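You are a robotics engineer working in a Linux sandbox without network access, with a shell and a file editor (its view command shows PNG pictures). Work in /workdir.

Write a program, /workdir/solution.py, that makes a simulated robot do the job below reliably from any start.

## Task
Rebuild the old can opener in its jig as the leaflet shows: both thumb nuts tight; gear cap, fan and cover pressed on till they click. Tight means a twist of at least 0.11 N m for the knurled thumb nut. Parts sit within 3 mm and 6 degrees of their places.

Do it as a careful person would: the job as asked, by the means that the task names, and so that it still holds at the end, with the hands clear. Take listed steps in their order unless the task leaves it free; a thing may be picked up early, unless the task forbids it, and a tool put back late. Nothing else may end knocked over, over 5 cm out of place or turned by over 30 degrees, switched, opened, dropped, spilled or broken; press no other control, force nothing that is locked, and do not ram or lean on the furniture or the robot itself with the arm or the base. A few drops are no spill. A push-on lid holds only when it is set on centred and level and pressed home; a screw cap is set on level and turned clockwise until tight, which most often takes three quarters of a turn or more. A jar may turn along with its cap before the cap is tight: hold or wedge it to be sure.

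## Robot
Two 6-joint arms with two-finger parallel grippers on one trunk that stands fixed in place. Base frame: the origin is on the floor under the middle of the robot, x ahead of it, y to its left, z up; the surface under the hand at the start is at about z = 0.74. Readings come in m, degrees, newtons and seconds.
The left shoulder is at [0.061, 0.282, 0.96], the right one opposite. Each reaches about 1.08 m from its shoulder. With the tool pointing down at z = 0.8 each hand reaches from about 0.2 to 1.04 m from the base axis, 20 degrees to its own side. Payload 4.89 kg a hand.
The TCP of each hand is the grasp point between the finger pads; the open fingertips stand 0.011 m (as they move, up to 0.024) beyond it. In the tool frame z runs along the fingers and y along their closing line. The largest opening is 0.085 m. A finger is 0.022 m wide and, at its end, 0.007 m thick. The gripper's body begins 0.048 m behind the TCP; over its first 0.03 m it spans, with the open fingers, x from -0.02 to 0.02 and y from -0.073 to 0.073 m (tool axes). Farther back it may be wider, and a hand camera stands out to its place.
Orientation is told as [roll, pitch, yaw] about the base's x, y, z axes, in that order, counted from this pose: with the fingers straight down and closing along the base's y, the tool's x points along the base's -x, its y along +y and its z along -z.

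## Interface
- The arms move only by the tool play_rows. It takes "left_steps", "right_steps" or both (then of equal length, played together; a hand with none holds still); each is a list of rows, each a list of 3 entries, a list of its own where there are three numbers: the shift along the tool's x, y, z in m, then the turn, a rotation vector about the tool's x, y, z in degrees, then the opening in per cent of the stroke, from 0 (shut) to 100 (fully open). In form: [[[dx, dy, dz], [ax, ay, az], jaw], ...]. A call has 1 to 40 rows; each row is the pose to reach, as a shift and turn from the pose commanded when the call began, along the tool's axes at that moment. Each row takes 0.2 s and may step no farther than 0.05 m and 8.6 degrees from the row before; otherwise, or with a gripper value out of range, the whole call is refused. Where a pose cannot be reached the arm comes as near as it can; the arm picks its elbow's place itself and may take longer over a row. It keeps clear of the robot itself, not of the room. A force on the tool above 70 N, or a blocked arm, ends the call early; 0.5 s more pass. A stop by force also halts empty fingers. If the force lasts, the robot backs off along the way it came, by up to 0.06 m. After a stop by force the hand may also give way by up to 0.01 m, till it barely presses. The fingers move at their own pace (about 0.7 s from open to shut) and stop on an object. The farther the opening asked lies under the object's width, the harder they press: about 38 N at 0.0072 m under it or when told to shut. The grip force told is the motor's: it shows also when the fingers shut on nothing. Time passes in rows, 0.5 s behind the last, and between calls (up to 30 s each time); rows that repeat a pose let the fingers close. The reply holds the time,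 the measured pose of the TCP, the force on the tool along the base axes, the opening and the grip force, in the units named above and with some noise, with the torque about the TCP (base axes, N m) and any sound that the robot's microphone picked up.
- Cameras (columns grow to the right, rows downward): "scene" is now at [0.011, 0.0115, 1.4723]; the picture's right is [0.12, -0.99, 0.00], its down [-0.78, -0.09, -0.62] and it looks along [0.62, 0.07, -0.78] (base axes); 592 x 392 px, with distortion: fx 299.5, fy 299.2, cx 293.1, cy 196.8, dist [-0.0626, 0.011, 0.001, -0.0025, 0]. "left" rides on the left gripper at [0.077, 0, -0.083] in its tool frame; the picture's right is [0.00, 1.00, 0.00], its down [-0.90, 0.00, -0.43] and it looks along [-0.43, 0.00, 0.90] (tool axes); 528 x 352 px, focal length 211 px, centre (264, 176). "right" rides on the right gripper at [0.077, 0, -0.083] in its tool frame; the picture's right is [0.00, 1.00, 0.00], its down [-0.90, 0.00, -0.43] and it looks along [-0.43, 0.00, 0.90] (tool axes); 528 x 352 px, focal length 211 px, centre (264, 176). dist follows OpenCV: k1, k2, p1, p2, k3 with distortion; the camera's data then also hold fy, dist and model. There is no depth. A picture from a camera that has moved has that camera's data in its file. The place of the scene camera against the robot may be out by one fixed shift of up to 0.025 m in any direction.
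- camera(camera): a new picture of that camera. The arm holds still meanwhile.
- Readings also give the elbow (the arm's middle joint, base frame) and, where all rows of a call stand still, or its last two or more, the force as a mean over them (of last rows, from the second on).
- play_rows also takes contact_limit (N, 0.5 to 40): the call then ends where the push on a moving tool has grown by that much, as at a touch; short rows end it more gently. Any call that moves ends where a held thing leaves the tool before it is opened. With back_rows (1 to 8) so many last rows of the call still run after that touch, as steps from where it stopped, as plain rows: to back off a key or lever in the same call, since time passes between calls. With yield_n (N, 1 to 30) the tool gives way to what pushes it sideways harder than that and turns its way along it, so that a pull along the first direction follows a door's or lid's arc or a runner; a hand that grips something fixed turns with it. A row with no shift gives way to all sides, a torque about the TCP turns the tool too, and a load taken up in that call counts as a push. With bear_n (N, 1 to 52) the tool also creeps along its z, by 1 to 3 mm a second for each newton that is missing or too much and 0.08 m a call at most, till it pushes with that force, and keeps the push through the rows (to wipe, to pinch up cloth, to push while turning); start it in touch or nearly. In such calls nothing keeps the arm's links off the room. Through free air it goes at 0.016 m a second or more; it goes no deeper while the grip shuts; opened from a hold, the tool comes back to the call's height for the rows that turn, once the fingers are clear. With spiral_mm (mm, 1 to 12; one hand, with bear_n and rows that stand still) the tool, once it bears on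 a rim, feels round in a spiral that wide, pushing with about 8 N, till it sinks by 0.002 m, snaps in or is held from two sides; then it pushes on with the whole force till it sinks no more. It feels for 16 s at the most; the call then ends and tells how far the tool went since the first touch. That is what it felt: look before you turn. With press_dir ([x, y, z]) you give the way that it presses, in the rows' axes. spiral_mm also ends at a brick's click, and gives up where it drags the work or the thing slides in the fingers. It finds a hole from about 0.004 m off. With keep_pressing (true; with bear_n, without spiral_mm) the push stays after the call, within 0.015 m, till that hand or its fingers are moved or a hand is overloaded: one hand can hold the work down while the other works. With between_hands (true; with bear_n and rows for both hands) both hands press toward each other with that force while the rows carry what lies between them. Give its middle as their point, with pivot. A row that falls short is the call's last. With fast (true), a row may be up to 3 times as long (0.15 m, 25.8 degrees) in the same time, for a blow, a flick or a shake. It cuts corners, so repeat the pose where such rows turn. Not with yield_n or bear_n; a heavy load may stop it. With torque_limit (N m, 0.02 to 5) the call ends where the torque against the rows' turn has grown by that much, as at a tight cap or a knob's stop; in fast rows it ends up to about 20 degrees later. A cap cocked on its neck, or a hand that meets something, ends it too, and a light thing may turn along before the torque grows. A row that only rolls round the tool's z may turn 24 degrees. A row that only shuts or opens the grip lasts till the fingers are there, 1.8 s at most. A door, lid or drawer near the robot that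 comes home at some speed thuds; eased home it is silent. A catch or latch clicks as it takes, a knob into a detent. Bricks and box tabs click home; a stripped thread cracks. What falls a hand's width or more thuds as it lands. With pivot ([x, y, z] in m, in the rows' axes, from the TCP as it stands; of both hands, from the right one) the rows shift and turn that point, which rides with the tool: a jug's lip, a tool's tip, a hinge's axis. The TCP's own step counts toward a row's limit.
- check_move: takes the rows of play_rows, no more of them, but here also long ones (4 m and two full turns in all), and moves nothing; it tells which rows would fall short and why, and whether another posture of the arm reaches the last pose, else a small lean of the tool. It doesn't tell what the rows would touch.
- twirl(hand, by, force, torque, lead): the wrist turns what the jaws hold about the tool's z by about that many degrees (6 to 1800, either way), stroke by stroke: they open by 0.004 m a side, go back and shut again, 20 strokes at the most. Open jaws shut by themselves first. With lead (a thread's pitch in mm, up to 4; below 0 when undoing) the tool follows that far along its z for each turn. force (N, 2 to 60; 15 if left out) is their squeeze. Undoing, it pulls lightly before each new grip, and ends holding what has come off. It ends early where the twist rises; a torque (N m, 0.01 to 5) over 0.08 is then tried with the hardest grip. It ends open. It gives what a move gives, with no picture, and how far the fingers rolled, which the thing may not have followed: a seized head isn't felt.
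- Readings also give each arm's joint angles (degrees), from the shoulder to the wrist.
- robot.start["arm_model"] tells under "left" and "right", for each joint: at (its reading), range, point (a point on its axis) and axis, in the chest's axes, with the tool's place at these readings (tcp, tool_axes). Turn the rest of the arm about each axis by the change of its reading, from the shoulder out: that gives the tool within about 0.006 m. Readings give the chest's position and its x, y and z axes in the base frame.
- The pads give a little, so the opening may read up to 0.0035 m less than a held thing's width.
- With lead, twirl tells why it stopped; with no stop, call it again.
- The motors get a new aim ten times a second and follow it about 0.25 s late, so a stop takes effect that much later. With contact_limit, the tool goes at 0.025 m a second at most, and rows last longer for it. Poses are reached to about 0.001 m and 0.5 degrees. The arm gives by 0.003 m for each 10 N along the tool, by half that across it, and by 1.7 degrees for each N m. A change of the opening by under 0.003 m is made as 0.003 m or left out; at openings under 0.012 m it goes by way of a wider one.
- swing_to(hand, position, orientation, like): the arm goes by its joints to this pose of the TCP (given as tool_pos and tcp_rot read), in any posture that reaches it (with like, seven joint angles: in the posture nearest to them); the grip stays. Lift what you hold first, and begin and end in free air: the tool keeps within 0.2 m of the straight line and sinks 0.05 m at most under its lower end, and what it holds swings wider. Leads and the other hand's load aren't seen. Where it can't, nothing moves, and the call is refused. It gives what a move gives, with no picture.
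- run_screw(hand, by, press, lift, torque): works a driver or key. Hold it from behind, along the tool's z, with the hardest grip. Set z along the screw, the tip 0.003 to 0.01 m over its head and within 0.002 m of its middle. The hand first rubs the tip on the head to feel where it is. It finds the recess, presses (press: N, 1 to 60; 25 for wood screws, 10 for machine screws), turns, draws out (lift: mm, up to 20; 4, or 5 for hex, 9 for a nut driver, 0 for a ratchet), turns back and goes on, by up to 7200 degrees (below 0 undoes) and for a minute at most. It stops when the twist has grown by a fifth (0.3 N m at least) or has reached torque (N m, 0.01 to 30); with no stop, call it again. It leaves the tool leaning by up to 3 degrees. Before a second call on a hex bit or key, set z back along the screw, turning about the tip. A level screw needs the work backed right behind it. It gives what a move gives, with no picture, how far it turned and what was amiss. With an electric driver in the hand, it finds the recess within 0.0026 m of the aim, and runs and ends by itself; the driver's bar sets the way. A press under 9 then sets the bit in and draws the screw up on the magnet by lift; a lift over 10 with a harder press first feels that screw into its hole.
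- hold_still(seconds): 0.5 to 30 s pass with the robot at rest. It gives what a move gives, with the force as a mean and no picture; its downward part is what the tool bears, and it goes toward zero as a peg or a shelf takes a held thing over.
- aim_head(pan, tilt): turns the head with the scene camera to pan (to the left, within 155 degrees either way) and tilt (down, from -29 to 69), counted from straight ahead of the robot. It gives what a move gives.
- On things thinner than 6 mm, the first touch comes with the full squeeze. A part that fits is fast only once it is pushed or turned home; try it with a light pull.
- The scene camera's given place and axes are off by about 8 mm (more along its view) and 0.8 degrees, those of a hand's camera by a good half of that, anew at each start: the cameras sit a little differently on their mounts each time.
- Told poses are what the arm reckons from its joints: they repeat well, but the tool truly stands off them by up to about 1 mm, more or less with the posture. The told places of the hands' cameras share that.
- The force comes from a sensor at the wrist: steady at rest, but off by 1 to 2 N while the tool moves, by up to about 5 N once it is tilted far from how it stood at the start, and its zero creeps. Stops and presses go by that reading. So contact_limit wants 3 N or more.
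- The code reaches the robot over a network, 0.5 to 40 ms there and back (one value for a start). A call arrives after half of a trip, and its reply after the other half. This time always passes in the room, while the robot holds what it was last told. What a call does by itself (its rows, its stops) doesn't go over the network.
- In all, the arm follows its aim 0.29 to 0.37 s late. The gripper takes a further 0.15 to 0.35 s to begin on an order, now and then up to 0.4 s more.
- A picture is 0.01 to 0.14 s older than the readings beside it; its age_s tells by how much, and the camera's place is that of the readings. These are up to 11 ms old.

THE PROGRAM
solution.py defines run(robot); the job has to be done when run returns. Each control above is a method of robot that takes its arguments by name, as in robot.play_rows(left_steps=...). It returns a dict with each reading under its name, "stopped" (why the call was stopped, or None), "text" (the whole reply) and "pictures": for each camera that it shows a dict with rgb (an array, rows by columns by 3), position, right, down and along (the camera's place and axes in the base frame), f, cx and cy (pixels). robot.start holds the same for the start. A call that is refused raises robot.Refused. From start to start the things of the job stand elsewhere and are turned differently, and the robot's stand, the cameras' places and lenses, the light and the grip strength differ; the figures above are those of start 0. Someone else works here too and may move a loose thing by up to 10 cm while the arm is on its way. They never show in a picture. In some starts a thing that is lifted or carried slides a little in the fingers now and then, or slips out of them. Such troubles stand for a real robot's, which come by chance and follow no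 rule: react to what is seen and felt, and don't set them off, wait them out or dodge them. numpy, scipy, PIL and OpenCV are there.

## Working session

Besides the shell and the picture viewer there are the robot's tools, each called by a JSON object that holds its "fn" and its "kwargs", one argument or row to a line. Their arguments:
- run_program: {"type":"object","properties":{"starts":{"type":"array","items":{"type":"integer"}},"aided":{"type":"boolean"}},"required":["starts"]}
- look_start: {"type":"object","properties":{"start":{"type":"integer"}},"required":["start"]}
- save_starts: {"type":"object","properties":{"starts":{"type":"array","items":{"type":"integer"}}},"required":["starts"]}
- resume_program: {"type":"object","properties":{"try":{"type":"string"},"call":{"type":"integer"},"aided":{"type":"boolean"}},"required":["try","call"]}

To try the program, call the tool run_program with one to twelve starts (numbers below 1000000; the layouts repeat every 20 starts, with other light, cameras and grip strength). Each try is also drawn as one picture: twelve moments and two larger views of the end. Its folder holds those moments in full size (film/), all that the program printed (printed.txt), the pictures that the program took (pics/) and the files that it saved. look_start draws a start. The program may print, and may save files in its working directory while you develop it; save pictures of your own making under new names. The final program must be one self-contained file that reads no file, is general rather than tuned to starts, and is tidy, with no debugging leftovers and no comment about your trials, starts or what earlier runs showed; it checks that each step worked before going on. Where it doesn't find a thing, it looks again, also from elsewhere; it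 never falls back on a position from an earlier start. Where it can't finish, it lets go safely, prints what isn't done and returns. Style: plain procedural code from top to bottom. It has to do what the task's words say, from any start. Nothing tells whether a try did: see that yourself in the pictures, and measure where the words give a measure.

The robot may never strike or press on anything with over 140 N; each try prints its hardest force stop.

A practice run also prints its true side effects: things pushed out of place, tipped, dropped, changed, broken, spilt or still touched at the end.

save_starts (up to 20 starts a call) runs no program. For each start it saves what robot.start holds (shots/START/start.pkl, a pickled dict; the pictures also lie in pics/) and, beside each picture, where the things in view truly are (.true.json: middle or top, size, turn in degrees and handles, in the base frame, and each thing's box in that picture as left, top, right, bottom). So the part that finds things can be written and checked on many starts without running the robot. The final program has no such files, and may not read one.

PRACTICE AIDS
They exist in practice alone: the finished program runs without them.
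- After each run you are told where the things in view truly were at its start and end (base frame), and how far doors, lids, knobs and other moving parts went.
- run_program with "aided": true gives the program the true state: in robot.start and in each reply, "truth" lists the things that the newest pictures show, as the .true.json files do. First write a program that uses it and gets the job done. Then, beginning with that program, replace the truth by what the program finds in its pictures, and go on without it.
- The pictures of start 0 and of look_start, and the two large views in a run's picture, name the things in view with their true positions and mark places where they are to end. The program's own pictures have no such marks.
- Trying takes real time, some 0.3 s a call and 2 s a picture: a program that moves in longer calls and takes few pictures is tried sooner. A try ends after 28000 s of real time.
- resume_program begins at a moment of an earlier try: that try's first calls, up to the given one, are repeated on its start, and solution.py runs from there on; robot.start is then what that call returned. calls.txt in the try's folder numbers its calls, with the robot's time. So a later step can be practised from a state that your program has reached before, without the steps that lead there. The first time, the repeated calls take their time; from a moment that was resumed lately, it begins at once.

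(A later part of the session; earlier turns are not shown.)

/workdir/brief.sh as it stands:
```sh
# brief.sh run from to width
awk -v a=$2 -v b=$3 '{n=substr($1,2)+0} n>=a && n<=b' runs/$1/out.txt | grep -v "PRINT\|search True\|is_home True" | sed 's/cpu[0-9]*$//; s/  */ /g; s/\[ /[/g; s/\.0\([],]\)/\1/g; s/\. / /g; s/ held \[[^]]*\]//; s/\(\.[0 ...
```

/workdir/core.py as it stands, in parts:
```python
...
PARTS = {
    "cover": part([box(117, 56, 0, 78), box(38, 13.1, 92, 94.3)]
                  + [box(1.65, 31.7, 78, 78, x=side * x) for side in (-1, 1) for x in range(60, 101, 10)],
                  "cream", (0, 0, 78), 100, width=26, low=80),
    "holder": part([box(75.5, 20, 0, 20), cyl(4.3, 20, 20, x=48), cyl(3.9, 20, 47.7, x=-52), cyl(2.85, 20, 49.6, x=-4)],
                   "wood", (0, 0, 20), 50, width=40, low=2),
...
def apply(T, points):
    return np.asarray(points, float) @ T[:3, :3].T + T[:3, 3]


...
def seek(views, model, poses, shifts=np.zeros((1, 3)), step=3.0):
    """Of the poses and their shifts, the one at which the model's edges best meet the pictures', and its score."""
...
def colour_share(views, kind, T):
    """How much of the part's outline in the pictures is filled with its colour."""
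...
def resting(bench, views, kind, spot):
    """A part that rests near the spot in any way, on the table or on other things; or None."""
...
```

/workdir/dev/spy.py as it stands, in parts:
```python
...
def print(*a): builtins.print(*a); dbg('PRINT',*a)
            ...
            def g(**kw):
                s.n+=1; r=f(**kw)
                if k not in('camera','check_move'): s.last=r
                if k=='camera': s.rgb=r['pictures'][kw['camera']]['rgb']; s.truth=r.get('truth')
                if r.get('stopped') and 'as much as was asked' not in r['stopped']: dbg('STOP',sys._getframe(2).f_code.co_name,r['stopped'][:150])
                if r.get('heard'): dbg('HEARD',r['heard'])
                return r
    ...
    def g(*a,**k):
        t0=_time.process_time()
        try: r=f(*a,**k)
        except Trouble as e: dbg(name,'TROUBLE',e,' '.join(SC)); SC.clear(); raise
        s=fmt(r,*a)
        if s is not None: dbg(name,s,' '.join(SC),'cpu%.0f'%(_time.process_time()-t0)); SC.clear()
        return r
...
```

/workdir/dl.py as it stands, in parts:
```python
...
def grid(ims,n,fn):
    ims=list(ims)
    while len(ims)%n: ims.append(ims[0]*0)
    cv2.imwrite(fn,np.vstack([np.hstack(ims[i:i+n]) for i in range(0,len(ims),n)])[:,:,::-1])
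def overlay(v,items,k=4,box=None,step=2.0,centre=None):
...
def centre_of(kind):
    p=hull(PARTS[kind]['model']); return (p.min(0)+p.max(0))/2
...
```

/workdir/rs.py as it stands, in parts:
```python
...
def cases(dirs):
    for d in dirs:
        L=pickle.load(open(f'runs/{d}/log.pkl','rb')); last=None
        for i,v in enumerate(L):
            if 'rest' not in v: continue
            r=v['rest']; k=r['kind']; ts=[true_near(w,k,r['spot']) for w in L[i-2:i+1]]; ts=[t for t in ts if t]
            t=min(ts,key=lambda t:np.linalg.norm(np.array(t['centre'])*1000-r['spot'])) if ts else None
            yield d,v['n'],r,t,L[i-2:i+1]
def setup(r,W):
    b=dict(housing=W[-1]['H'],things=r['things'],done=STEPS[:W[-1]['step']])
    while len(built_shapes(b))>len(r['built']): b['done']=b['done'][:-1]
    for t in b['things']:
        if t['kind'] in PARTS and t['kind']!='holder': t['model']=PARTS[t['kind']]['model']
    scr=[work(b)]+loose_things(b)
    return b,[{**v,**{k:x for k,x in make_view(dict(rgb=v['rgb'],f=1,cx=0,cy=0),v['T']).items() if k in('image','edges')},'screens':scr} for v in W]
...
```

{"fn": "run_program", "kwargs": {
  "starts": [3,4,5,6],
  "aided": true
}}

```text
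start 3: the program ran to its end; ended at 738 s after 320 calls; force stops 0; side effects: none; picture: runs/022_start3/film.png
truly, at the start (base frame, m): bronze bush middle [0.521, -0.007, 0.747], turned -156.0 degrees; bronze bush middle [0.538, 0.09, 0.747], turned 46.0 degrees; thick drive shaft middle [0.653, 0.42, 0.766], turned -88.0 degrees; thin idler pin middle [0.655, 0.372, 0.767], turned -88.0 degrees; large drive gear middle [0.753, 0.316, 0.749], turned -94.0 degrees; red idler gear middle [0.605, 0.503, 0.753], turned 116.0 degrees; motor rotor middle [0.489, 0.34, 0.782], turned 47.0 degrees; brass spacer middle [0.605, -0.136, 0.75], turned 28.0 degrees; brass spacer middle [0.772, -0.054, 0.75], turned 19.0 degrees; motor stator middle [0.752, -0.197, 0.755], turned 108.0 degrees; bearing bridge middle [0.418, 0.062, 0.744], turned -167.0 degrees; micro switch block middle [0.512, -0.157, 0.751], turned 134.0 degrees; iron foot weight middle [0.842, 0.011, 0.756], turned 13.0 degrees; gear retaining cap middle [0.711, 0.486, 0.745], turned 97.0 degrees; knurled thumb nut middle [0.772, 0.074, 0.745], turned 173.0 degrees; knurled thumb nut middle [0.832, -0.139, 0.745], turned 55.0 degrees
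truly, at the end (base frame, m): bronze bush middle [0.659, 0.1, 0.764], turned 46.0 degrees; thin idler pin middle [0.66, 0.133, 0.779], turned -90.0 degrees; large drive gear middle [0.66, 0.172, 0.781], turned -94.0 degrees; red idler gear middle [0.66, 0.133, 0.784], turned 116.0 degrees; motor rotor middle [0.659, 0.1, 0.798], turned 47.0 degrees; brass spacer middle [0.63, 0.1, 0.784], turned 26.0 degrees; brass spacer middle [0.69, 0.1, 0.784], turned 13.0 degrees; motor stator middle [0.66, 0.083, 0.809], turned -90.0 degrees; bearing bridge middle [0.659, 0.1, 0.818], turned -91.0 degrees; micro switch block middle [0.512, -0.157, 0.751], turned 134.0 degrees; iron foot weight middle [0.842, 0.011, 0.756], turned 13.0 degrees; gear retaining cap middle [0.66, 0.173, 0.799], turned 97.0 degrees; knurled thumb nut middle [0.69, 0.1, 0.827], turned 101.0 degrees; knurled thumb nut middle [0.832, -0.139, 0.745], turned 55.0 degrees; blue cooling fan middle [0.639, -0.333, 0.746], turned 136.0 degrees; can opener cover middle [0.92, 0.333, 0.787], turned -107.0 degrees
The nut does not get tight.
Not done: nut, nut, fan, switch, weight, cover.

start 4: the program ran to its end; ended at 991 s after 457 calls; force stops 0; side effects: none; picture: runs/022_start4/film.png
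truly, at the start (base frame, m): bronze bush middle [0.655, 0.387, 0.747], turned 6.0 degrees; bronze bush middle [0.722, 0.302, 0.747], turned 30.0 degrees; thick drive shaft middle [0.658, 0.3, 0.766], turned -91.0 degrees; thin idler pin middle [0.657, 0.252, 0.767], turned -91.0 degrees; large drive gear middle [0.743, 0.21, 0.749], turned -92.0 degrees; red idler gear middle [0.825, 0.002, 0.753], turned 109.0 degrees; motor rotor middle [0.833, -0.082, 0.782], turned 70.0 degrees; brass spacer middle [0.505, -0.299, 0.75], turned -118.0 degrees; brass spacer middle [0.704, -0.318, 0.75], turned 34.0 degrees; motor stator middle [0.457, -0.036, 0.755], turned -5.0 degrees; bearing bridge middle [0.788, -0.236, 0.744], turned -79.0 degrees; micro switch block middle [0.641, -0.451, 0.751], turned -83.0 degrees; iron foot weight middle [0.606, -0.209, 0.756], turned 120.0 degrees; gear retaining cap middle [0.458, 0.05, 0.745], turned 46.0 degrees; knurled thumb nut middle [0.774, -0.309, 0.745], turned 134.0 degrees; knurled thumb nut middle [0.472, -0.166, 0.745], turned -134.0 degrees
truly, at the end (base frame, m): can opener cover middle [0.66, -0.001, 0.818], turned -90.0 degrees; shaft holder middle [0.657, 0.248, 0.75], turned -91.0 degrees; knurled bonnet nut middle [0.6, -0.495, 0.748], turned -90.0 degrees; blue cartridge middle [0.6, -0.565, 0.774], turned -90.0 degrees; knurled bonnet nut middle [0.67, -0.495, 0.748], turned -90.0 degrees; domed spout nut middle [0.75, -0.46, 0.753], turned -90.0 degrees; red cartridge middle [0.6, -0.62, 0.774], turned -90.0 degrees; cartridge holder middle [0.6, -0.62, 0.746], turned -90.0 degrees; acrylic knob middle [0.745, -0.53, 0.756], turned -90.0 degrees; rubber valve seat middle [0.68, -0.615, 0.746], turned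 -90.0 degrees
Starting over, as the rotor slipped out of the fingers.
Starting over, as the nut is not where it was.
The can opener is rebuilt.

start 5: the program ran to its end; ended at 1235 s after 553 calls; force stops 0; side effects: none; picture: runs/022_start5/film.png
truly, at the start (base frame, m): bronze bush middle [0.681, 0.25, 0.747], turned -80.0 degrees; bronze bush middle [0.466, 0.247, 0.747], turned 14.0 degrees; thick drive shaft middle [0.741, 0.338, 0.766], turned -95.0 degrees; large drive gear middle [0.844, -0.001, 0.749], turned -161.0 degrees; red idler gear middle [0.572, 0.241, 0.753], turned 44.0 degrees; motor rotor middle [0.674, 0.313, 0.782], turned 125.0 degrees; brass spacer middle [0.506, -0.216, 0.75], turned -141.0 degrees; brass spacer middle [0.653, -0.138, 0.75], turned -29.0 degrees; motor stator middle [0.755, -0.166, 0.755], turned -169.0 degrees; bearing bridge middle [0.609, -0.199, 0.744], turned -149.0 degrees; micro switch block middle [0.684, -0.294, 0.751], turned 116.0 degrees; iron foot weight middle [0.812, 0.321, 0.756], turned -27.0 degrees; gear retaining cap middle [0.615, 0.118, 0.745], turned -39.0 degrees; knurled thumb nut middle [0.529, -0.034, 0.745], turned -126.0 degrees; knurled thumb nut middle [0.799, -0.287, 0.745], turned -25.0 degrees; blue cooling fan middle [0.886, -0.163, 0.746], turned 82.0 degrees
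truly, at the end (base frame, m): bronze bush middle [0.708, 0.05, 0.764], turned 14.0 degrees; thin idler pin middle [0.709, 0.082, 0.779], turned 153.0 degrees; large drive gear middle [0.708, 0.122, 0.781], turned -161.0 degrees; red idler gear middle [0.709, 0.082, 0.784], turned 44.0 degrees; motor rotor middle [0.708, 0.05, 0.798], turned 125.0 degrees; brass spacer middle [0.679, 0.05, 0.784], turned -28.0 degrees; motor stator middle [0.708, 0.032, 0.809], turned -90.0 degrees; bearing bridge middle [0.709, 0.049, 0.818], turned 90.0 degrees; micro switch block middle [0.684, -0.294, 0.751], turned 116.0 degrees; iron foot weight middle [0.812, 0.321, 0.756], turned -27.0 degrees; gear retaining cap middle [0.709, 0.122, 0.799], turned -38.0 degrees; knurled thumb nut middle [0.679, 0.05, 0.827], turned -144.0 degrees; knurled thumb nut middle [0.739, 0.05, 0.827], turned -51.0 degrees; blue cooling fan middle [0.886, -0.163, 0.746], turned 82.0 degrees; can opener cover middle [0.982, 0.347, 0.787], turned -178.0 degrees; knurled bonnet nut middle [0.65, -0.445, 0.748], turned -90.0 degrees
Starting over, as the pin slipped out of the fingers.
Starting over, as the rotor slipped out of the fingers.
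Starting over, as the stator is not where it was.
The nut does not get tight.
Not done: nut, fan, switch, weight, cover.

start 6: the program ran to its end; ended at 1744 s after 772 calls; force stops 0; side effects: none; picture: runs/022_start6/film.png
truly, at the start (base frame, m): bronze bush middle [0.826, 0.114, 0.747], turned 107.0 degrees; bronze bush middle [0.508, 0.292, 0.747], turned -91.0 degrees; thick drive shaft middle [0.775, 0.386, 0.766], turned -80.0 degrees; thin idler pin middle [0.783, 0.339, 0.767], turned -80.0 degrees; large drive gear middle [0.551, 0.428, 0.749], turned -154.0 degrees; red idler gear middle [0.782, 0.535, 0.753], turned 124.0 degrees; motor rotor middle [0.599, 0.255, 0.782], turned -38.0 degrees; brass spacer middle [0.903, 0.102, 0.75], turned 119.0 degrees; motor stator middle [0.63, -0.136, 0.755], turned -98.0 degrees; bearing bridge middle [0.556, 0.075, 0.744], turned -141.0 degrees; micro switch block middle [0.804, -0.245, 0.751], turned -46.0 degrees; iron foot weight middle [0.834, 0.162, 0.756], turned -90.0 degrees; gear retaining cap middle [0.85, 0.201, 0.745], turned -121.0 degrees; knurled thumb nut middle [0.857, -0.096, 0.745], turned 100.0 degrees; knurled thumb nut middle [0.869, -0.043, 0.745], turned -131.0 degrees; blue cooling fan middle [0.764, -0.164, 0.746], turned 30.0 degrees
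truly, at the end (base frame, m): thin idler pin middle [0.71, 0.132, 0.779], turned 104.0 degrees; large drive gear middle [0.71, 0.171, 0.781], turned -155.0 degrees; red idler gear middle [0.709, 0.132, 0.784], turned 124.0 degrees; motor rotor middle [0.71, 0.099, 0.798], turned -11.0 degrees; brass spacer middle [0.68, 0.099, 0.784], turned 118.0 degrees; motor stator middle [0.71, 0.082, 0.809], turned -90.0 degrees; bearing bridge middle [0.71, 0.099, 0.818], turned 90.0 degrees; micro switch block middle [0.804, -0.245, 0.751], turned -46.0 degrees; iron foot weight middle [0.834, 0.162, 0.756], turned -90.0 degrees; gear retaining cap middle [0.71, 0.171, 0.799], turned 158.0 degrees; knurled thumb nut middle [0.74, 0.099, 0.827], turned 74.0 degrees; knurled thumb nut middle [0.68, 0.099, 0.827], turned 164.0 degrees; blue cooling fan middle [0.764, -0.164, 0.746], turned 30.0 degrees; can opener cover middle [0.931, 0.37, 0.787], turned 71.0 degrees; knurled bonnet nut middle [0.65, -0.395, 0.748], turned -90.0 degrees; blue cartridge middle [0.65, -0.465, 0.774], turned -90.0 degrees
Starting over, as test drop.
Starting over, as test drop.
Starting over, as test drop.
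Starting over, as test drop.
Starting over, as test drop.
Starting over, as the nut slipped out of the fingers.
Starting over, as the nut slipped out of the fingers.
The nut does not get tight.
Not done: nut, fan, switch, weight, cover.
```

```bash
cd /workdir; for s in 3 4 5 6; do echo "--- $s"; awk '/=== step 12/{f=1} /=== step 14/{f=0} f' runs/022_start$s/out.txt | sed 's/the force on the tool changed by as much as was asked.*/TOUCH/; s/  */ /g; s/\([rs]\)\(-\?\)0\.\([0-9][0-9][0-9]\)/\1\2\3/g' | cut -c1-520; done
```

```text
--- 3
#227 t438 === step 12 nut
#227 t438 INVERTED
#233 t448 pick nut right at [111.68 -26.1 10. ] yaw 100 lean -35 w 17.7 held [ 4.21 0. 16.94] p0.81 p0.77 cpu0
#240 t470 put_down [-188.2 -170.92 16.4 ] up 0.00 s16.4[ 1.1 0.9 -2.7] cpu1
#247 t488 inspect nut spot [-183. -177. 16.] -> [-185. -175. 9.] tilt 90 TRUE [([-185.0, -175.0, 9.0], 90), ([172.0, -240.0, 5.0], 0)] cpu0
#247 t488 search True cpu0
#253 t499 pick nut right at [-188.77 -171.2 8.7 ] yaw 135 lean -35 w 17.7 held [-3.94 0. 23.92] p0.74 p0.63 cpu0
#259 t520 put_down [-257.52 -159.78 5.82] up 1.00 s5.8[1.7 1.2 2.3] cpu1
#266 t536 inspect nut spot [-258. -160. 14.] -> [-257. -160. 5.] tilt 0 TRUE [([-256.0, -160.0, 5.0], 180), ([172.0, -240.0, 5.0], 0)] cpu0
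#266 t536 search True cpu0
#272 t546 pick nut right at [-256.34 -160.04 0. ] yaw 2 lean 0 w 17.7 held [ 0.32 0. 27.1 ] p0.84 p0.81 cpu0
#277 t558 insert foot [30.02 0.01 83.09] w 17.7 H [659.92 100.21] 0.1 m0.80 s93.3[ 1.7 -0.3 -0.4] s83.1 cpu0
#318 t732 screw False m0.80 r000 r010 r-010 r010 r000 r010 r000 r020 r010 r010 r000 r010 r000 r010 r010 r010 r010 r000 r000 r000 r000 r010 r000 r000 r010 r000 r010 r000 r000 r000 r010 r000 r010 r010 r010 r000 cpu0
#318 t732 PRINT The nut does not get tight.
#320 t738 PRINT Not done: nut, nut, fan, switch, weight, cover.
--- 4
#246 t473 === step 12 nut
#252 t484 pick nut right at [ 113.09 -308.52 0. ] yaw -0 lean 1 w 17.3 held [-0.13 0. 27. ] p0.84 p0.81 cpu0
#256 t494 insert foot [30.34 -0.22 87.01] w 17.3 H [660.64 -0.92] -0.1 m0.80 s87.0[0.9 0.4 1.1] cpu0
#285 t602 screw True m0.80 r010 r030 r010 r010 r-020 r-020 r-010 r010 r000 r-020 r010 r-010 r-020 r-020 r000 r-010 r-020 r020 r-010 r100 r030 s100 s070 s170 cpu0
#288 t606 is_home True m0.82 i0.77 cpu0
#288 t606 === step 13 nut
#292 t613 pick TROUBLE the nut is not where it was p0.82 p0.15
#292 t613 PRINT Starting over, as the nut is not where it was.
#299 t628 inspect nut spot [-188. -166. 8.] -> None TRUE [([29.0, 1.0, 87.0], 0), ([-132.0, -220.0, 5.0], 0)] cpu0
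#321 t657 inspect nut spot [-132. -219. 13.] -> [-131. -221. 5.] tilt 0 TRUE [([29.0, 1.0, 87.0], 0), ([-132.0, -220.0, 5.0], 0)] cpu0
#321 t657 search True cpu2
#327 t667 pick nut right at [-131.15 -220.44 0. ] yaw 0 lean -0 w 17.6 held [ 0.4 0. 27.5] p0.83 p0.82 cpu0
#331 t676 insert foot [-29.9 0.18 86.51] w 17.6 H [660.11 -1.81] -0.3 m0.77 s86.5[0.9 0.1 0.5] cpu0
#364 t793 screw True m0.76 r-010 r000 r-020 r-020 r-010 r-010 r-020 r-020 r-030 r-030 r-030 r-030 r-030 r-030 r-010 r-010 r-010 r-020 r-030 r040 r020 s140 s130 s110 s070 s190 cpu0
#367 t796 is_home True m0.79 i0.76 cpu0
--- 5
#447 t881 === step 12 nut
#453 t892 pick nut right at [ 89.99 -336.55 0. ] yaw -0 lean 0 w 18.0 held [-0.19 0. 27.6 ] p0.84 p0.79 cpu0
#457 t902 insert foot [30.74 -0.33 86.49] w 18.0 H [708.9 49.79] 0.2 m0.79 s86.5[0.2 0.6 0.9] cpu0
#495 t1033 screw True m0.79 r010 r020 r010 r010 r000 r-010 r020 r-010 r000 r000 r010 r-010 r020 r030 r000 r-010 r010 r-020 r-010 r040 r040 r050 r040 r080 r030 s170 s120 s070 s120 s170 s200 cpu0
#498 t1038 is_home True m0.82 i0.78 cpu0
#498 t1038 === step 13 nut
#504 t1047 pick nut right at [-179.79 -83.71 0. ] yaw -0 lean 0 w 18.0 held [ 0.52 0. 27.6 ] p0.82 p0.78 cpu0
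#508 t1057 insert foot [-30.04 0.28 86.9 ] w 18.0 H [708.82 49.11] -0.0 m0.76 s86.9[0.4 1.2 0.7] cpu0
#551 t1229 screw False m0.77 r040 r010 r010 r-010 r000 r010 r-010 r020 r020 r000 r-010 r-020 r020 r-010 r-020 r000 r-010 r-010 r-020 r000 r030 r000 r010 r-010 r010 r010 r020 r010 r020 r040 r010 r020 r020 r050 r020 r020 cpu0
#551 t1229 PRINT The nut does not get tight.
#553 t1235 PRINT Not done: nut, fan, switch, weight, cover.
--- 6
#619 t1321 === step 12 nut
#625 t1332 pick nut right at [ 147.92 -194.76 0. ] yaw -0 lean -0 w 17.7 held [ 0.57 0. 27.6 ] p0.81 p0.78 cpu0
#630 t1343 insert foot [30.03 0.17 86.5 ] w 17.7 H [709.15 99.05] -0.1 m0.81 s94.0[-0.6 -0.2 0.5] s86.5[-0.2 -0.2 0.1] cpu0
#661 t1450 screw True m0.81 r-010 r000 r-010 r-010 r-010 r-030 r000 r-020 r-020 r-030 r-010 r-020 r-010 r-010 r-030 r-030 r-020 r-030 r010 r050 r020 s040 s090 s100 s130 s170 cpu0
#664 t1454 is_home True m0.82 i0.71 cpu0
#664 t1454 === step 13 nut
#670 t1464 pick nut right at [ 160.68 -141.1 0. ] yaw -0 lean -0 w 17.7 held [ 0.07 0. 26.9 ] p0.83 p0.80 cpu0
#671 t1466 STOP play stopped in row 10 (right hand): the held thing left the tool; the commanded pose is now the measured one
#671 t1466 HEARD thud
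#671 t1466 insert TROUBLE the nut slipped out of the fingers 
#671 t1466 PRINT Starting over, as the nut slipped out of the fingers.
#677 t1478 inspect nut spot [ 130. -133. 8.] -> None TRUE [([31.0, 0.0, 87.0], 0), ([154.0, -89.0, 5.0], 180)] cpu0
#699 t1508 inspect nut spot [153. -90. 13.] -> [154. -90. 5.] tilt 0 TRUE [([31.0, 0.0, 87.0], 0), ([154.0, -89.0, 5.0], 180)] cpu0
#699 t1508 search True cpu2
#706 t1523 pick nut left at [154.09 -90.38 0. ] yaw 4 lean -0 w 17.7 held [ 0.62 0. 27.1 ] p0.80 p0.79 cpu0
#707 t1525 STOP play stopped in row 7 (left hand): the held thing left the tool; the commanded pose is now the measured one
#707 t1525 insert TROUBLE the nut slipped out of the fingers 
#707 t1525 PRINT Starting over, as the nut slipped out of the fingers.
#715 t1544 inspect nut spot [148. -86. 8.] -> [152. -96. 5.] tilt 0 TRUE [([31.0, 0.0, 87.0], 0), ([152.0, -96.0, 5.0], 180)] cpu0
#715 t1544 search True cpu0
#722 t1559 pick nut left at [151.66 -96.92 0. ] yaw 1 lean -0 w 17.9 held [ 0.56 0. 27.5 ] p0.81 p0.78 cpu0
#726 t1569 insert foot [-29.7 -0.38 82.72] w 17.9 H [709.89 98.45] -0.4 m0.77 s82.7 cpu0
#770 t1738 screw False m0.77 r020 r020 r020 r010 r010 r020 r030 r020 r020 r020 r010 r040 r020 r020 r030 r020 r030 r020 r010 r030 r010 r010 r020 r020 r020 r020 r010 r030 r020 r010 r030 r020 r010 r020 r040 r000 cpu0
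#770 t1738 PRINT The nut does not get tight.
#772 t1744 PRINT Not done: nut, fan, switch, weight, cover.
```

```bash
cd /workdir && awk '/^def screw/{f=1} /^def is_home/{f=0} f' runs/019_start1/solution.py | tail -24; grep -h "screw " runs/019*/out.txt | sed 's/\([rs]\)\(-\?\)0\.\([0-9][0-9]\)[0-9]/\1\2\3/g' | cut -c1-300; grep -h "STOP" runs/019*/out.txt | grep -v "as much" | cut -c1-150 | head; tail -45 runs/022_start5/calls.txt | head -4 | cut -c1-400
```

```text
    let_go(hand, 23)
    go(hand, raised(hand["pose"], 14), pace=7)
    measure_housing(bench, look(hand))
    grip = seat_of(bench, task, task["rest"]) @ tool(0, 0, tip_depth(20))
    go(hand, raised(grip, 10), grip, pace=5)
    settle(hand, grip)
    idle = hand["twist"]
    for _ in range(36):
        regrip(13.5, 110)
        if hand["twist"] - idle < 0.045 and not hand["stopped"]:
            continue
        regrip(0.0)
        zero, twists = hand["twist"], [0.0]
        while max(twists) < 0.165 and len(twists) < 16 and (len(twists) < 5 or max(twists) > 0.04):
            play(hand, roll(0, 6))
            twists.append(hand["twist"] - zero)
        if sorted(twists)[-2] > 0.13 or max(twists) >= 0.165:
            set_jaw(hand, 23)
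            return True
    set_jaw(hand, 23)
    return False


#417 t898 screw True m0.82 r-02 r00 r01 r-03 r-01 r-02 r-04 r-02 r01 r-02 r-03 r-01 r-02 r-03 r-03 r-01 r-03 r-03 r-02 r00 r03 r03 r08 r00 s08 s13 s18 cpu1
#473 t1050 screw True m0.76 r-04 r-04 r00 r00 r-01 r-01 r-01 r-01 r-01 r-01 r-02 r01 r-01 r00 r00 r02 r-02 r01 r-02 r07 r03 s07 s08 s09 s14 s16 s19 s18 s11 s07 s10 s18 s13 s11 s07 s08 cpu1
#380 t862 screw True m0.80 r-01 r-02 r01 r-01 r01 r00 r01 r-03 r-01 r00 r01 r01 r-02 r-02 r-01 r-03 r-02 r00 r-01 r07 r04 s07 s05 s12 s15 s20 s14 s14 s08 s07 s18 s19 s11 s09 s06 s16 cpu1
#436 t1062 screw True m0.77 r04 r01 r-01 r01 r-01 r-02 r-03 r01 r-03 r-02 r-03 r-03 r-03 r-04 r-04 r-03 r-03 r-05 r-04 r02 r-03 r02 r03 r01 r01 r05 r05 r04 r04 r03 r05 r05 r05 r10 r01 s07 s17 s18 cpu1
#350 t739 screw True m0.81 r00 r00 r-01 r-03 r00 r00 r-01 r01 r03 r02 r-02 r-02 r-01 r-01 r-01 r00 r04 r-01 r-01 r08 r00 s07 s12 s14 s18 cpu1
#395 t872 screw True m0.76 r02 r01 r01 r02 r02 r02 r03 r01 r01 r02 r01 r01 r01 r-02 r02 r-02 r-02 r-03 r-02 r08 r00 s03 s10 s20 cpu1
#505 t1114 STOP play stopped in row 3 (right hand): it sank and bears again, or is held from two sides; the commanded pose is now the measured one
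#158 t295 STOP play stopped in row 8 (left hand): the held thing left the tool; the commanded pose is now the measured one
#309 t675 STOP play stopped in row 8 (right hand): the held thing left the tool; the commanded pose is now the measured one
#502 t1191 STOP play stopped in row 3 (left hand): it sank and bears again, or is held from two sides; the commanded pose is now the measured one
#428 t932 STOP play stopped in row 3 (right hand): it sank and bears again, or is held from two sides; the commanded pose is now the measured one
#444 t962 STOP play stopped in row 3 (right hand): it sank and bears again, or is held from two sides; the commanded pose is now the measured one
509 1057.9 s play_rows
510 1059.3 s play_rows
511 1059.3 s camera
512 1061.3 s play_rows
```

```bash
cd /workdir && sh brief.sh 022_start6 60 620 190 | grep -v "HEARD\|=== step\| insert foot" ; echo; sh brief.sh 022_start5 70 330 190 | grep -v "HEARD\|=== step\| insert foot"
```

```text
#70 t130 pick bush left at [116.4 14.1 0 ] yaw 50 lean 0 w 17.9 p0.8 p0.8 
#74 t136 DROP bush h 46 lean 7
#80 t149 inspect bush spot [116 15 13.] -> None TRUE [([107, 1, 9], 90), ([0, 73, 24], 0)] 
#103 t182 inspect bush spot [108 0 13.] -> [107 1 9.] tilt 90 TRUE [([107, 1, 9], 90), ([0, 73, 24], 0)] 
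#103 t182 FORCED DRAW from [107 1 9.]
#107 t201 draw_out bush to [142 1 9.] F [0.1 0.3 -0.1] [0.5 -1 0.6] 
#114 t216 inspect bush spot [139 -4 9.] -> None TRUE [([115, -4, 9], 90), ([0, 73, 24], 0)] 
#136 t246 inspect bush spot [114 -6 13.] -> None TRUE [([115, -4, 9], 90), ([0, 73, 24], 0)] 
#143 t262 inspect bush spot [3 87 13.] -> None TRUE [([115, -4, 9], 90), ([0, 73, 24], 0)] 
#149 t278 inspect bush spot [-21 45 78.] -> None TRUE [([115, -4, 9], 90), ([0, 73, 24], 0)] 
#155 t293 inspect bush spot [0 69 44.] -> None TRUE [([115, -4, 9], 90), ([0, 73, 24], 0)] 
#178 t328 inspect bush spot [114 -3 13.] -> [115 -5 9.] tilt 90 TRUE [([115, -4, 9], 90), ([0, 73, 24], 0)] 
#185 t344 pick bush left at [118.5 2.9 9 ] yaw 66 lean 0 w 17.7 p0.5 p0.6 
#191 t367 put_down [-207.8 190.8 8.9] up 0.0 s9.0[0.6 0 0.4] 
#198 t381 inspect bush spot [-199 200 9.] -> [-202 199 9.] tilt 72 TRUE [([-202, 197, 9], 90), ([0, 73, 24], 0)] 
#206 t397 pick bush left at [-204.1 195.9 6.3] yaw -139 lean -20 w 17.7 p0.5 p0.5 p0.5 
#214 t421 put_down [-211.0 188.4 6.2] up 1.0 s6.3[0.9 -1.4 4.5] s6.2[1.1 -1.5 4 ] 
#221 t438 inspect bush spot [-211 188 19.] -> [-210 192 8.] tilt 0 TRUE [([-210, 193, 7], 0), ([0, 73, 24], 0)] 
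#227 t448 pick bush left at [-209.7 192.5 0 ] yaw -4 lean 0 w 17.9 p0.8 p0.8 
#242 t476 pick shaft left at [65.0 286.0 4 ] yaw -1 lean 0 w 8.0 p0.6 p0.6 
#257 t504 pick pin left at [72.7 239.0 4 ] yaw -0 lean 0 w 6.0 p0.6 p0.6 
#261 t511 DROP pin h 97 lean -24
#267 t524 inspect pin spot [72 239 25.] -> None TRUE [([-13, 231, 3], 90)] 
#289 t554 inspect pin spot [-0 234 5.] -> [-13 230 3.] tilt 90 TRUE [([-13, 231, 3], 90)] 
#289 t554 FORCED DRAW from [-13 230 3.]
#293 t576 draw_out pin to [-31 260 3.] F [1.2 -2.5 3.8] [0.8 -0.1 0.9] 
#300 t590 inspect pin spot [-33 260 3.] -> [-18 239 3.] tilt 90 TRUE [([-18, 239, 3], 90)] 
#306 t600 pick pin left at [5.4 245.0 2.8] yaw 13 lean -35 w 6.0 p0.7 p0.6 
#312 t620 put_down [-216.2 183.4 -0.3] up 1.0 s-0.4[1.4 -1.1 4.6] 
#319 t636 inspect pin spot [-216 183 25.] -> [-216 183 23.] tilt 0 TRUE [([-216, 184, 23], 180)] 
#325 t647 pick pin left at [-215.4 183.5 0 ] yaw -2 lean -0 w 6.0 p0.7 p0.7 
#342 t676 pick gear left at [-159.7 327.3 0 ] yaw -0 lean -0 w 16.1 p0.8 p0.8 
#356 t704 pick cap left at [140.9 101.3 0 ] yaw 80 lean -0 w 16.1 p0.7 p0.6 
#361 t716 press foot [1.1 71.3 54 ] F [-0.3 0.9 8.6] 
#371 t733 pick idler left at [73.5 434.7 0 ] yaw -0 lean 0 w 14.7 p0.8 p0.8 
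#386 t761 pick rotor left at [-109.8 155.3 0 ] yaw 0 lean 0 w 8.0 p0.7 p0.7 
#390 t768 DROP rotor h 61 lean 15
#396 t780 inspect rotor spot [-110 155 55.] -> [-97 154 13.] tilt 90 TRUE [([-96, 155, 13], 90)] 
#396 t780 FORCED DRAW from [-97 154 13.]
#400 t810 draw_out rotor to [-132 154 13.] F [2.1 1.3 5.3] [0.1 -0.4 0.6] 
#407 t825 inspect rotor spot [-119 156 13.] -> [-131 156 13.] tilt 90 TRUE [([-131, 157, 13], 90)] 
#413 t846 pick rotor left at [-172.0 150.4 12.9 ] yaw 7 lean 0 w 25.5 p0.6 p0.6 
#421 t867 put_down [-207.2 200.0 12.9] up 0.0 s12.9[0.2 1 0.7] 
#428 t882 inspect rotor spot [-152 200 13.] -> [-167 200 13.] tilt 90 TRUE [([-166, 201, 13], 90)] 
#434 t903 pick rotor left at [-208.4 200.3 12.9 ] yaw -0 lean 55 w 25.5 p0.7 p0.7 
#440 t923 put_down [-148.8 200.0 -0.2] up 1.0 s-0.2[0.1 0.3 -1.3] 
#447 t938 inspect rotor spot [-149 200 55.] -> [-148 200 42.] tilt 0 TRUE [([-148, 200, 42], 0)] 
#453 t958 pick rotor left at [-148.3 199.5 -0 ] yaw -1 lean 0 w 8.0 p0.6 p0.7 
#468 t989 pick spacer right at [124.9 -78.0 0 ] yaw -0 lean -0 w 12.0 p0.8 p0.8 
#472 t994 DROP spacer h 28 lean 16
#479 t1003 inspect spacer spot [123 -80 16.] -> [103 -82 6.] tilt 90 TRUE [([103, -82, 6], 90), ([194, 3, 10], 0)] 
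#479 t1003 FORCED DRAW from [103 -82 6.]
#483 t1023 draw_out spacer to [133 -64 6.] F [-0.2 0.8 0.2] [0.8 0 2.6] 
#490 t1037 inspect spacer spot [127 -65 6.] -> [112 -73 6.] tilt 90 TRUE [([111, -74, 6], 90), ([194, 3, 10], 0)] 
#496 t1047 pick spacer right at [122.1 -72.3 6 ] yaw 6 lean -0 w 11.5 p0.6 p0.6 
#502 t1068 put_down [-209.6 -209.9 5.9] up 0.0 s5.9[0 -0.3 0.8] 
#509 t1082 inspect spacer spot [-198 -199 6.] -> [-202 -202 6.] tilt 90 TRUE [([-202, -202, 6], 90), ([194, 3, 10], 0)] 
#517 t1094 pick spacer right at [-206.8 -210 6 ] yaw 50 lean 55 w 11.5 p0.6 p0.5 p0.6 
#523 t1114 put_down [-182.7 -159.8 1.4] up 1.0 s1.4[0.3 0.7 1.5] 
#530 t1129 inspect spacer spot [-183 -160 17.] -> [-182 -160 10.] tilt 0 TRUE [([-182, -159, 10], 0), ([194, 3, 10], 0)] 
#536 t1139 pick spacer right at [-181.8 -160 -0 ] yaw -4 lean -0 w 11.5 p0.7 p0.8 
#553 t1175 pick spacer left at [193.6 1.5 0 ] yaw -0 lean -0 w 12.0 p0.7 p0.8 
#569 t1209 pick stator right at [-76.6 -217.0 0 ] yaw 81 lean -0 w 75.9 p0.8 p0.8 
#583 t1235 pick bridge right at [-152.5 -24.4 0 ] yaw 39 lean -0 w 75.9 p0.9 p0.9 
#587 t1241 DROP bridge h 25 lean 18
#594 t1256 inspect bridge spot [-153 -24 8.] -> [-161 -33 4.] tilt 0 TRUE [([-162, -33, 4], 0)] 
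#594 t1256 FORCED DRAW from [-161 -33 4.]
#598 t1278 draw_out bridge to [-196 -33 4.] F [-0.2 0.8 0.3] [1.2 0.4 3.3] 
#605 t1292 inspect bridge spot [-196 -33 8.] -> [-196 -33 4.] tilt 0 TRUE [([-197, -33, 4], 0)] 
#611 t1303 pick bridge right at [-196.2 -32.7 0 ] yaw 47 lean -0 w 75.9 p0.9 p0.9 

#70 t132 pick bush left at [-243.1 196.3 0 ] yaw 0 lean 0 w 17.3 p0.8 p0.8 
#85 t160 pick shaft left at [30.9 287.2 4 ] yaw 5 lean 0 w 7.9 p0.6 p0.6 
#99 t187 pick pin left at [27.1 240.1 4 ] yaw 5 lean 0 w 6.0 p0.6 p0.6 
#100 t189 STOP play stopped in row 10 (left hand): the held thing left the tool; the commanded pose is now the measured one
#100 t189 insert TROUBLE the pin slipped out of the fingers 
#106 t202 inspect pin spot [27 235 25.] -> None TRUE [([19, 276, 23], 90)] 
#128 t233 inspect pin spot [21 282 22.] -> None TRUE [([19, 276, 23], 90)] 
#134 t248 inspect pin spot [18 261 22.] -> None TRUE [([19, 276, 23], 90)] 
#141 t265 inspect pin spot [18 -147 78.] -> None TRUE [([19, 276, 23], 90)] 
#147 t280 inspect pin spot [30 -171 58.] -> None TRUE [([19, 276, 23], 90)] 
#170 t315 inspect pin spot [78 159 78.] -> None TRUE [([19, 276, 23], 90)] 
#176 t329 inspect pin spot [84 186 58.] -> None TRUE [([19, 276, 23], 90)] 
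#182 t342 inspect pin spot [90 228 22.] -> None TRUE [([19, 276, 23], 90)] 
#189 t361 inspect pin spot [75 -213 22.] -> None TRUE [([19, 276, 23], 90)] 
#213 t399 inspect pin spot [18 -168 32.] -> None TRUE [([19, 276, 23], 90)] 
#219 t412 inspect pin spot [57 -156 32.] -> None TRUE [([19, 276, 23], 90)] 
#226 t428 inspect pin spot [21 282 22.] -> [19 275 24.] tilt 90 TRUE [([19, 276, 23], 90)] 
#234 t440 pick pin left at [16.8 252.8 23.8] yaw 84 lean 0 w 6.0 p0.6 p0.5 p0.5 
#240 t460 put_down [-227.1 280.1 3.8] up 0.0 s3.9[0.6 -0.9 0.7] 
#247 t475 inspect pin spot [-202 280 4.] -> [-205 281 3.] tilt 90 TRUE [([-205, 280, 3], 90)] 
#253 t486 pick pin left at [-226.1 280.1 2.8] yaw 0 lean 55 w 6.0 p0.6 p0.6 
#260 t508 put_down [-179.9 280.1 1.5] up 1.0 s1.5[0.8 -3.8 2.3] s1.5[0.1 -3.8 2.5] 
#267 t523 inspect pin spot [-180 280 27.] -> [-179 280 23.] tilt 0 TRUE [([-180, 281, 23], 0)] 
#273 t534 pick pin left at [-178.5 280.6 0 ] yaw -4 lean -0 w 6.0 p0.6 p0.7 
#288 t566 pick gear right at [134.2 -50.6 0 ] yaw -0 lean 0 w 15.6 p0.8 p0.7 
#303 t597 pick cap left at [-92.9 68.2 0 ] yaw 0 lean 0 w 16.1 p0.7 p0.7 
#310 t610 press foot [0.6 71.7 54.1] F [0.6 -0.1 9.9] 
#320 t626 pick idler left at [-136.3 191.6 0 ] yaw 0 lean 0 w 14.4 p0.8 p0.7 
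```

```bash
cd /workdir && python3 rs.py 022_start4 022_start5 022_start6 && cat > t16.py <<'EOF'
from rs import *
import core
want={(a.split(':')[0],int(a.split(':')[1])) for a in sys.argv[1:]}
ims=[]
_cl=core.closeness
for d,n,r,t,W in cases(sorted({w[0] for w in want})):
    if (d,n) not in want: continue
    b,V=setup(r,W); k=r['kind']; m=PARTS[k]['model']
    print(d,n,k,t and (np.array(t['centre'])*1000,t['tilt']),'old',r['result'] and apply(r['result']['T'],centre_of(k)))
    G=[]
    def cl(views,model,T):
        c=_cl(views,model,T); G.append(((c-.3).sum(),T)); print('   ',apply(T,centre_of(k)),T[:3,2],'n',len(c),'sum %.1f'%(c-.3).sum(),'score %.2f'%seek(views,model,[T],step=2.0)[1],'col %.2f'%colour_share(views,k,T)); return c
    core.closeness=cl; res=resting(b,V,k,r['spot'])
    ims+=[overlay(v,[(m,max(G,key=lambda g:g[0])[1])],5,(300,300),centre=np.array(t['centre'])*1000,step=3) for v in V]
grid(ims,6,'v/a.png')
EOF
python3 t16.py 022_start6:80 022_start6:136 022_start5:128 022_start5:134
```

```text
022_start5 106 pin far dist 41 None (90, [0.759, 0.767])
022_start5 128 pin MISS dist 6 None (90, [0.759, 0.767])
022_start6 80 bush MISS dist 16 None (90, [0.736, 0.762])
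022_start6 114 bush MISS dist 24 None (90, [0.738, 0.76])
022_start6 143 bush MISS dist 15 None (0, [0.757, 0.772])
022_start6 149 bush far dist 35 None (0, [0.757, 0.772])
022_start6 198 bush WRONG dist 4 (1.7, 72, 90) (90, [0.738, 0.76])
022_start6 677 nut far dist 49 None (180, [0.74, 0.75])
Counter({'ok': 26, 'neg': 4, 'MISS': 4, 'pin90': 4, 'far': 3, 'rotor90': 3, 'spacer90': 3, 'bush90': 2, 'nut180': 2, 'WRONG': 1, 'pin180': 1})
022_start5 128 pin (array([729., 326., 763.]), 90) old None
    [729.7  336.28 766.32] [ 0. -0.  1.] n 132 sum 3.9 score 0.40 col 0.35
    [749.81 341.1  760.74] [1.   0.09 0.  ] n 109 sum -17.3 score 0.09 col 0.09
022_start5 134 pin (array([729., 326., 763.]), 90) old None
    [728.81 332.99 766.61] [0. 0. 1.] n 132 sum 2.3 score 0.42 col 0.38
    [739.73 295.33 760.6 ] [-0.99  0.13  0.  ] n 99 sum -6.3 score 0.24 col 0.01
022_start6 80 bush (array([817., 100., 749.]), 90) old None
    [817.92 100.86 747.5 ] [0. 0. 1.] n 192 sum 11.1 score 0.55 col 0.50
    [819.76 104.07 748.64] [-0.51 -0.81  0.3 ] n 225 sum 24.6 score 0.51 col 0.41
    [817.26  99.97 749.  ] [0.55 0.84 0.  ] n 245 sum 53.7 score 0.49 col 0.51
    [819.76 103.79 747.5 ] [ 0.  0. -1.] n 285 sum 12.4 score 0.51 col 0.40
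022_start6 136 bush (array([825.,  95., 749.]), 90) old None
    [824.3  94.2 747.5] [-0.  0.  1.] n 197 sum 37.7 score 0.62 col 0.45
    [824.    95.15 748.42] [ 0.9  -0.23  0.37] n 225 sum 46.9 score 0.52 col 0.49
    [825.13  95.09 749.  ] [-0.36 -0.93  0.  ] n 230 sum 86.9 score 0.55 col 0.46
    [824.39  93.48 747.5 ] [ 0.  0. -1.] n 282 sum 37.4 score 0.58 col 0.41
```

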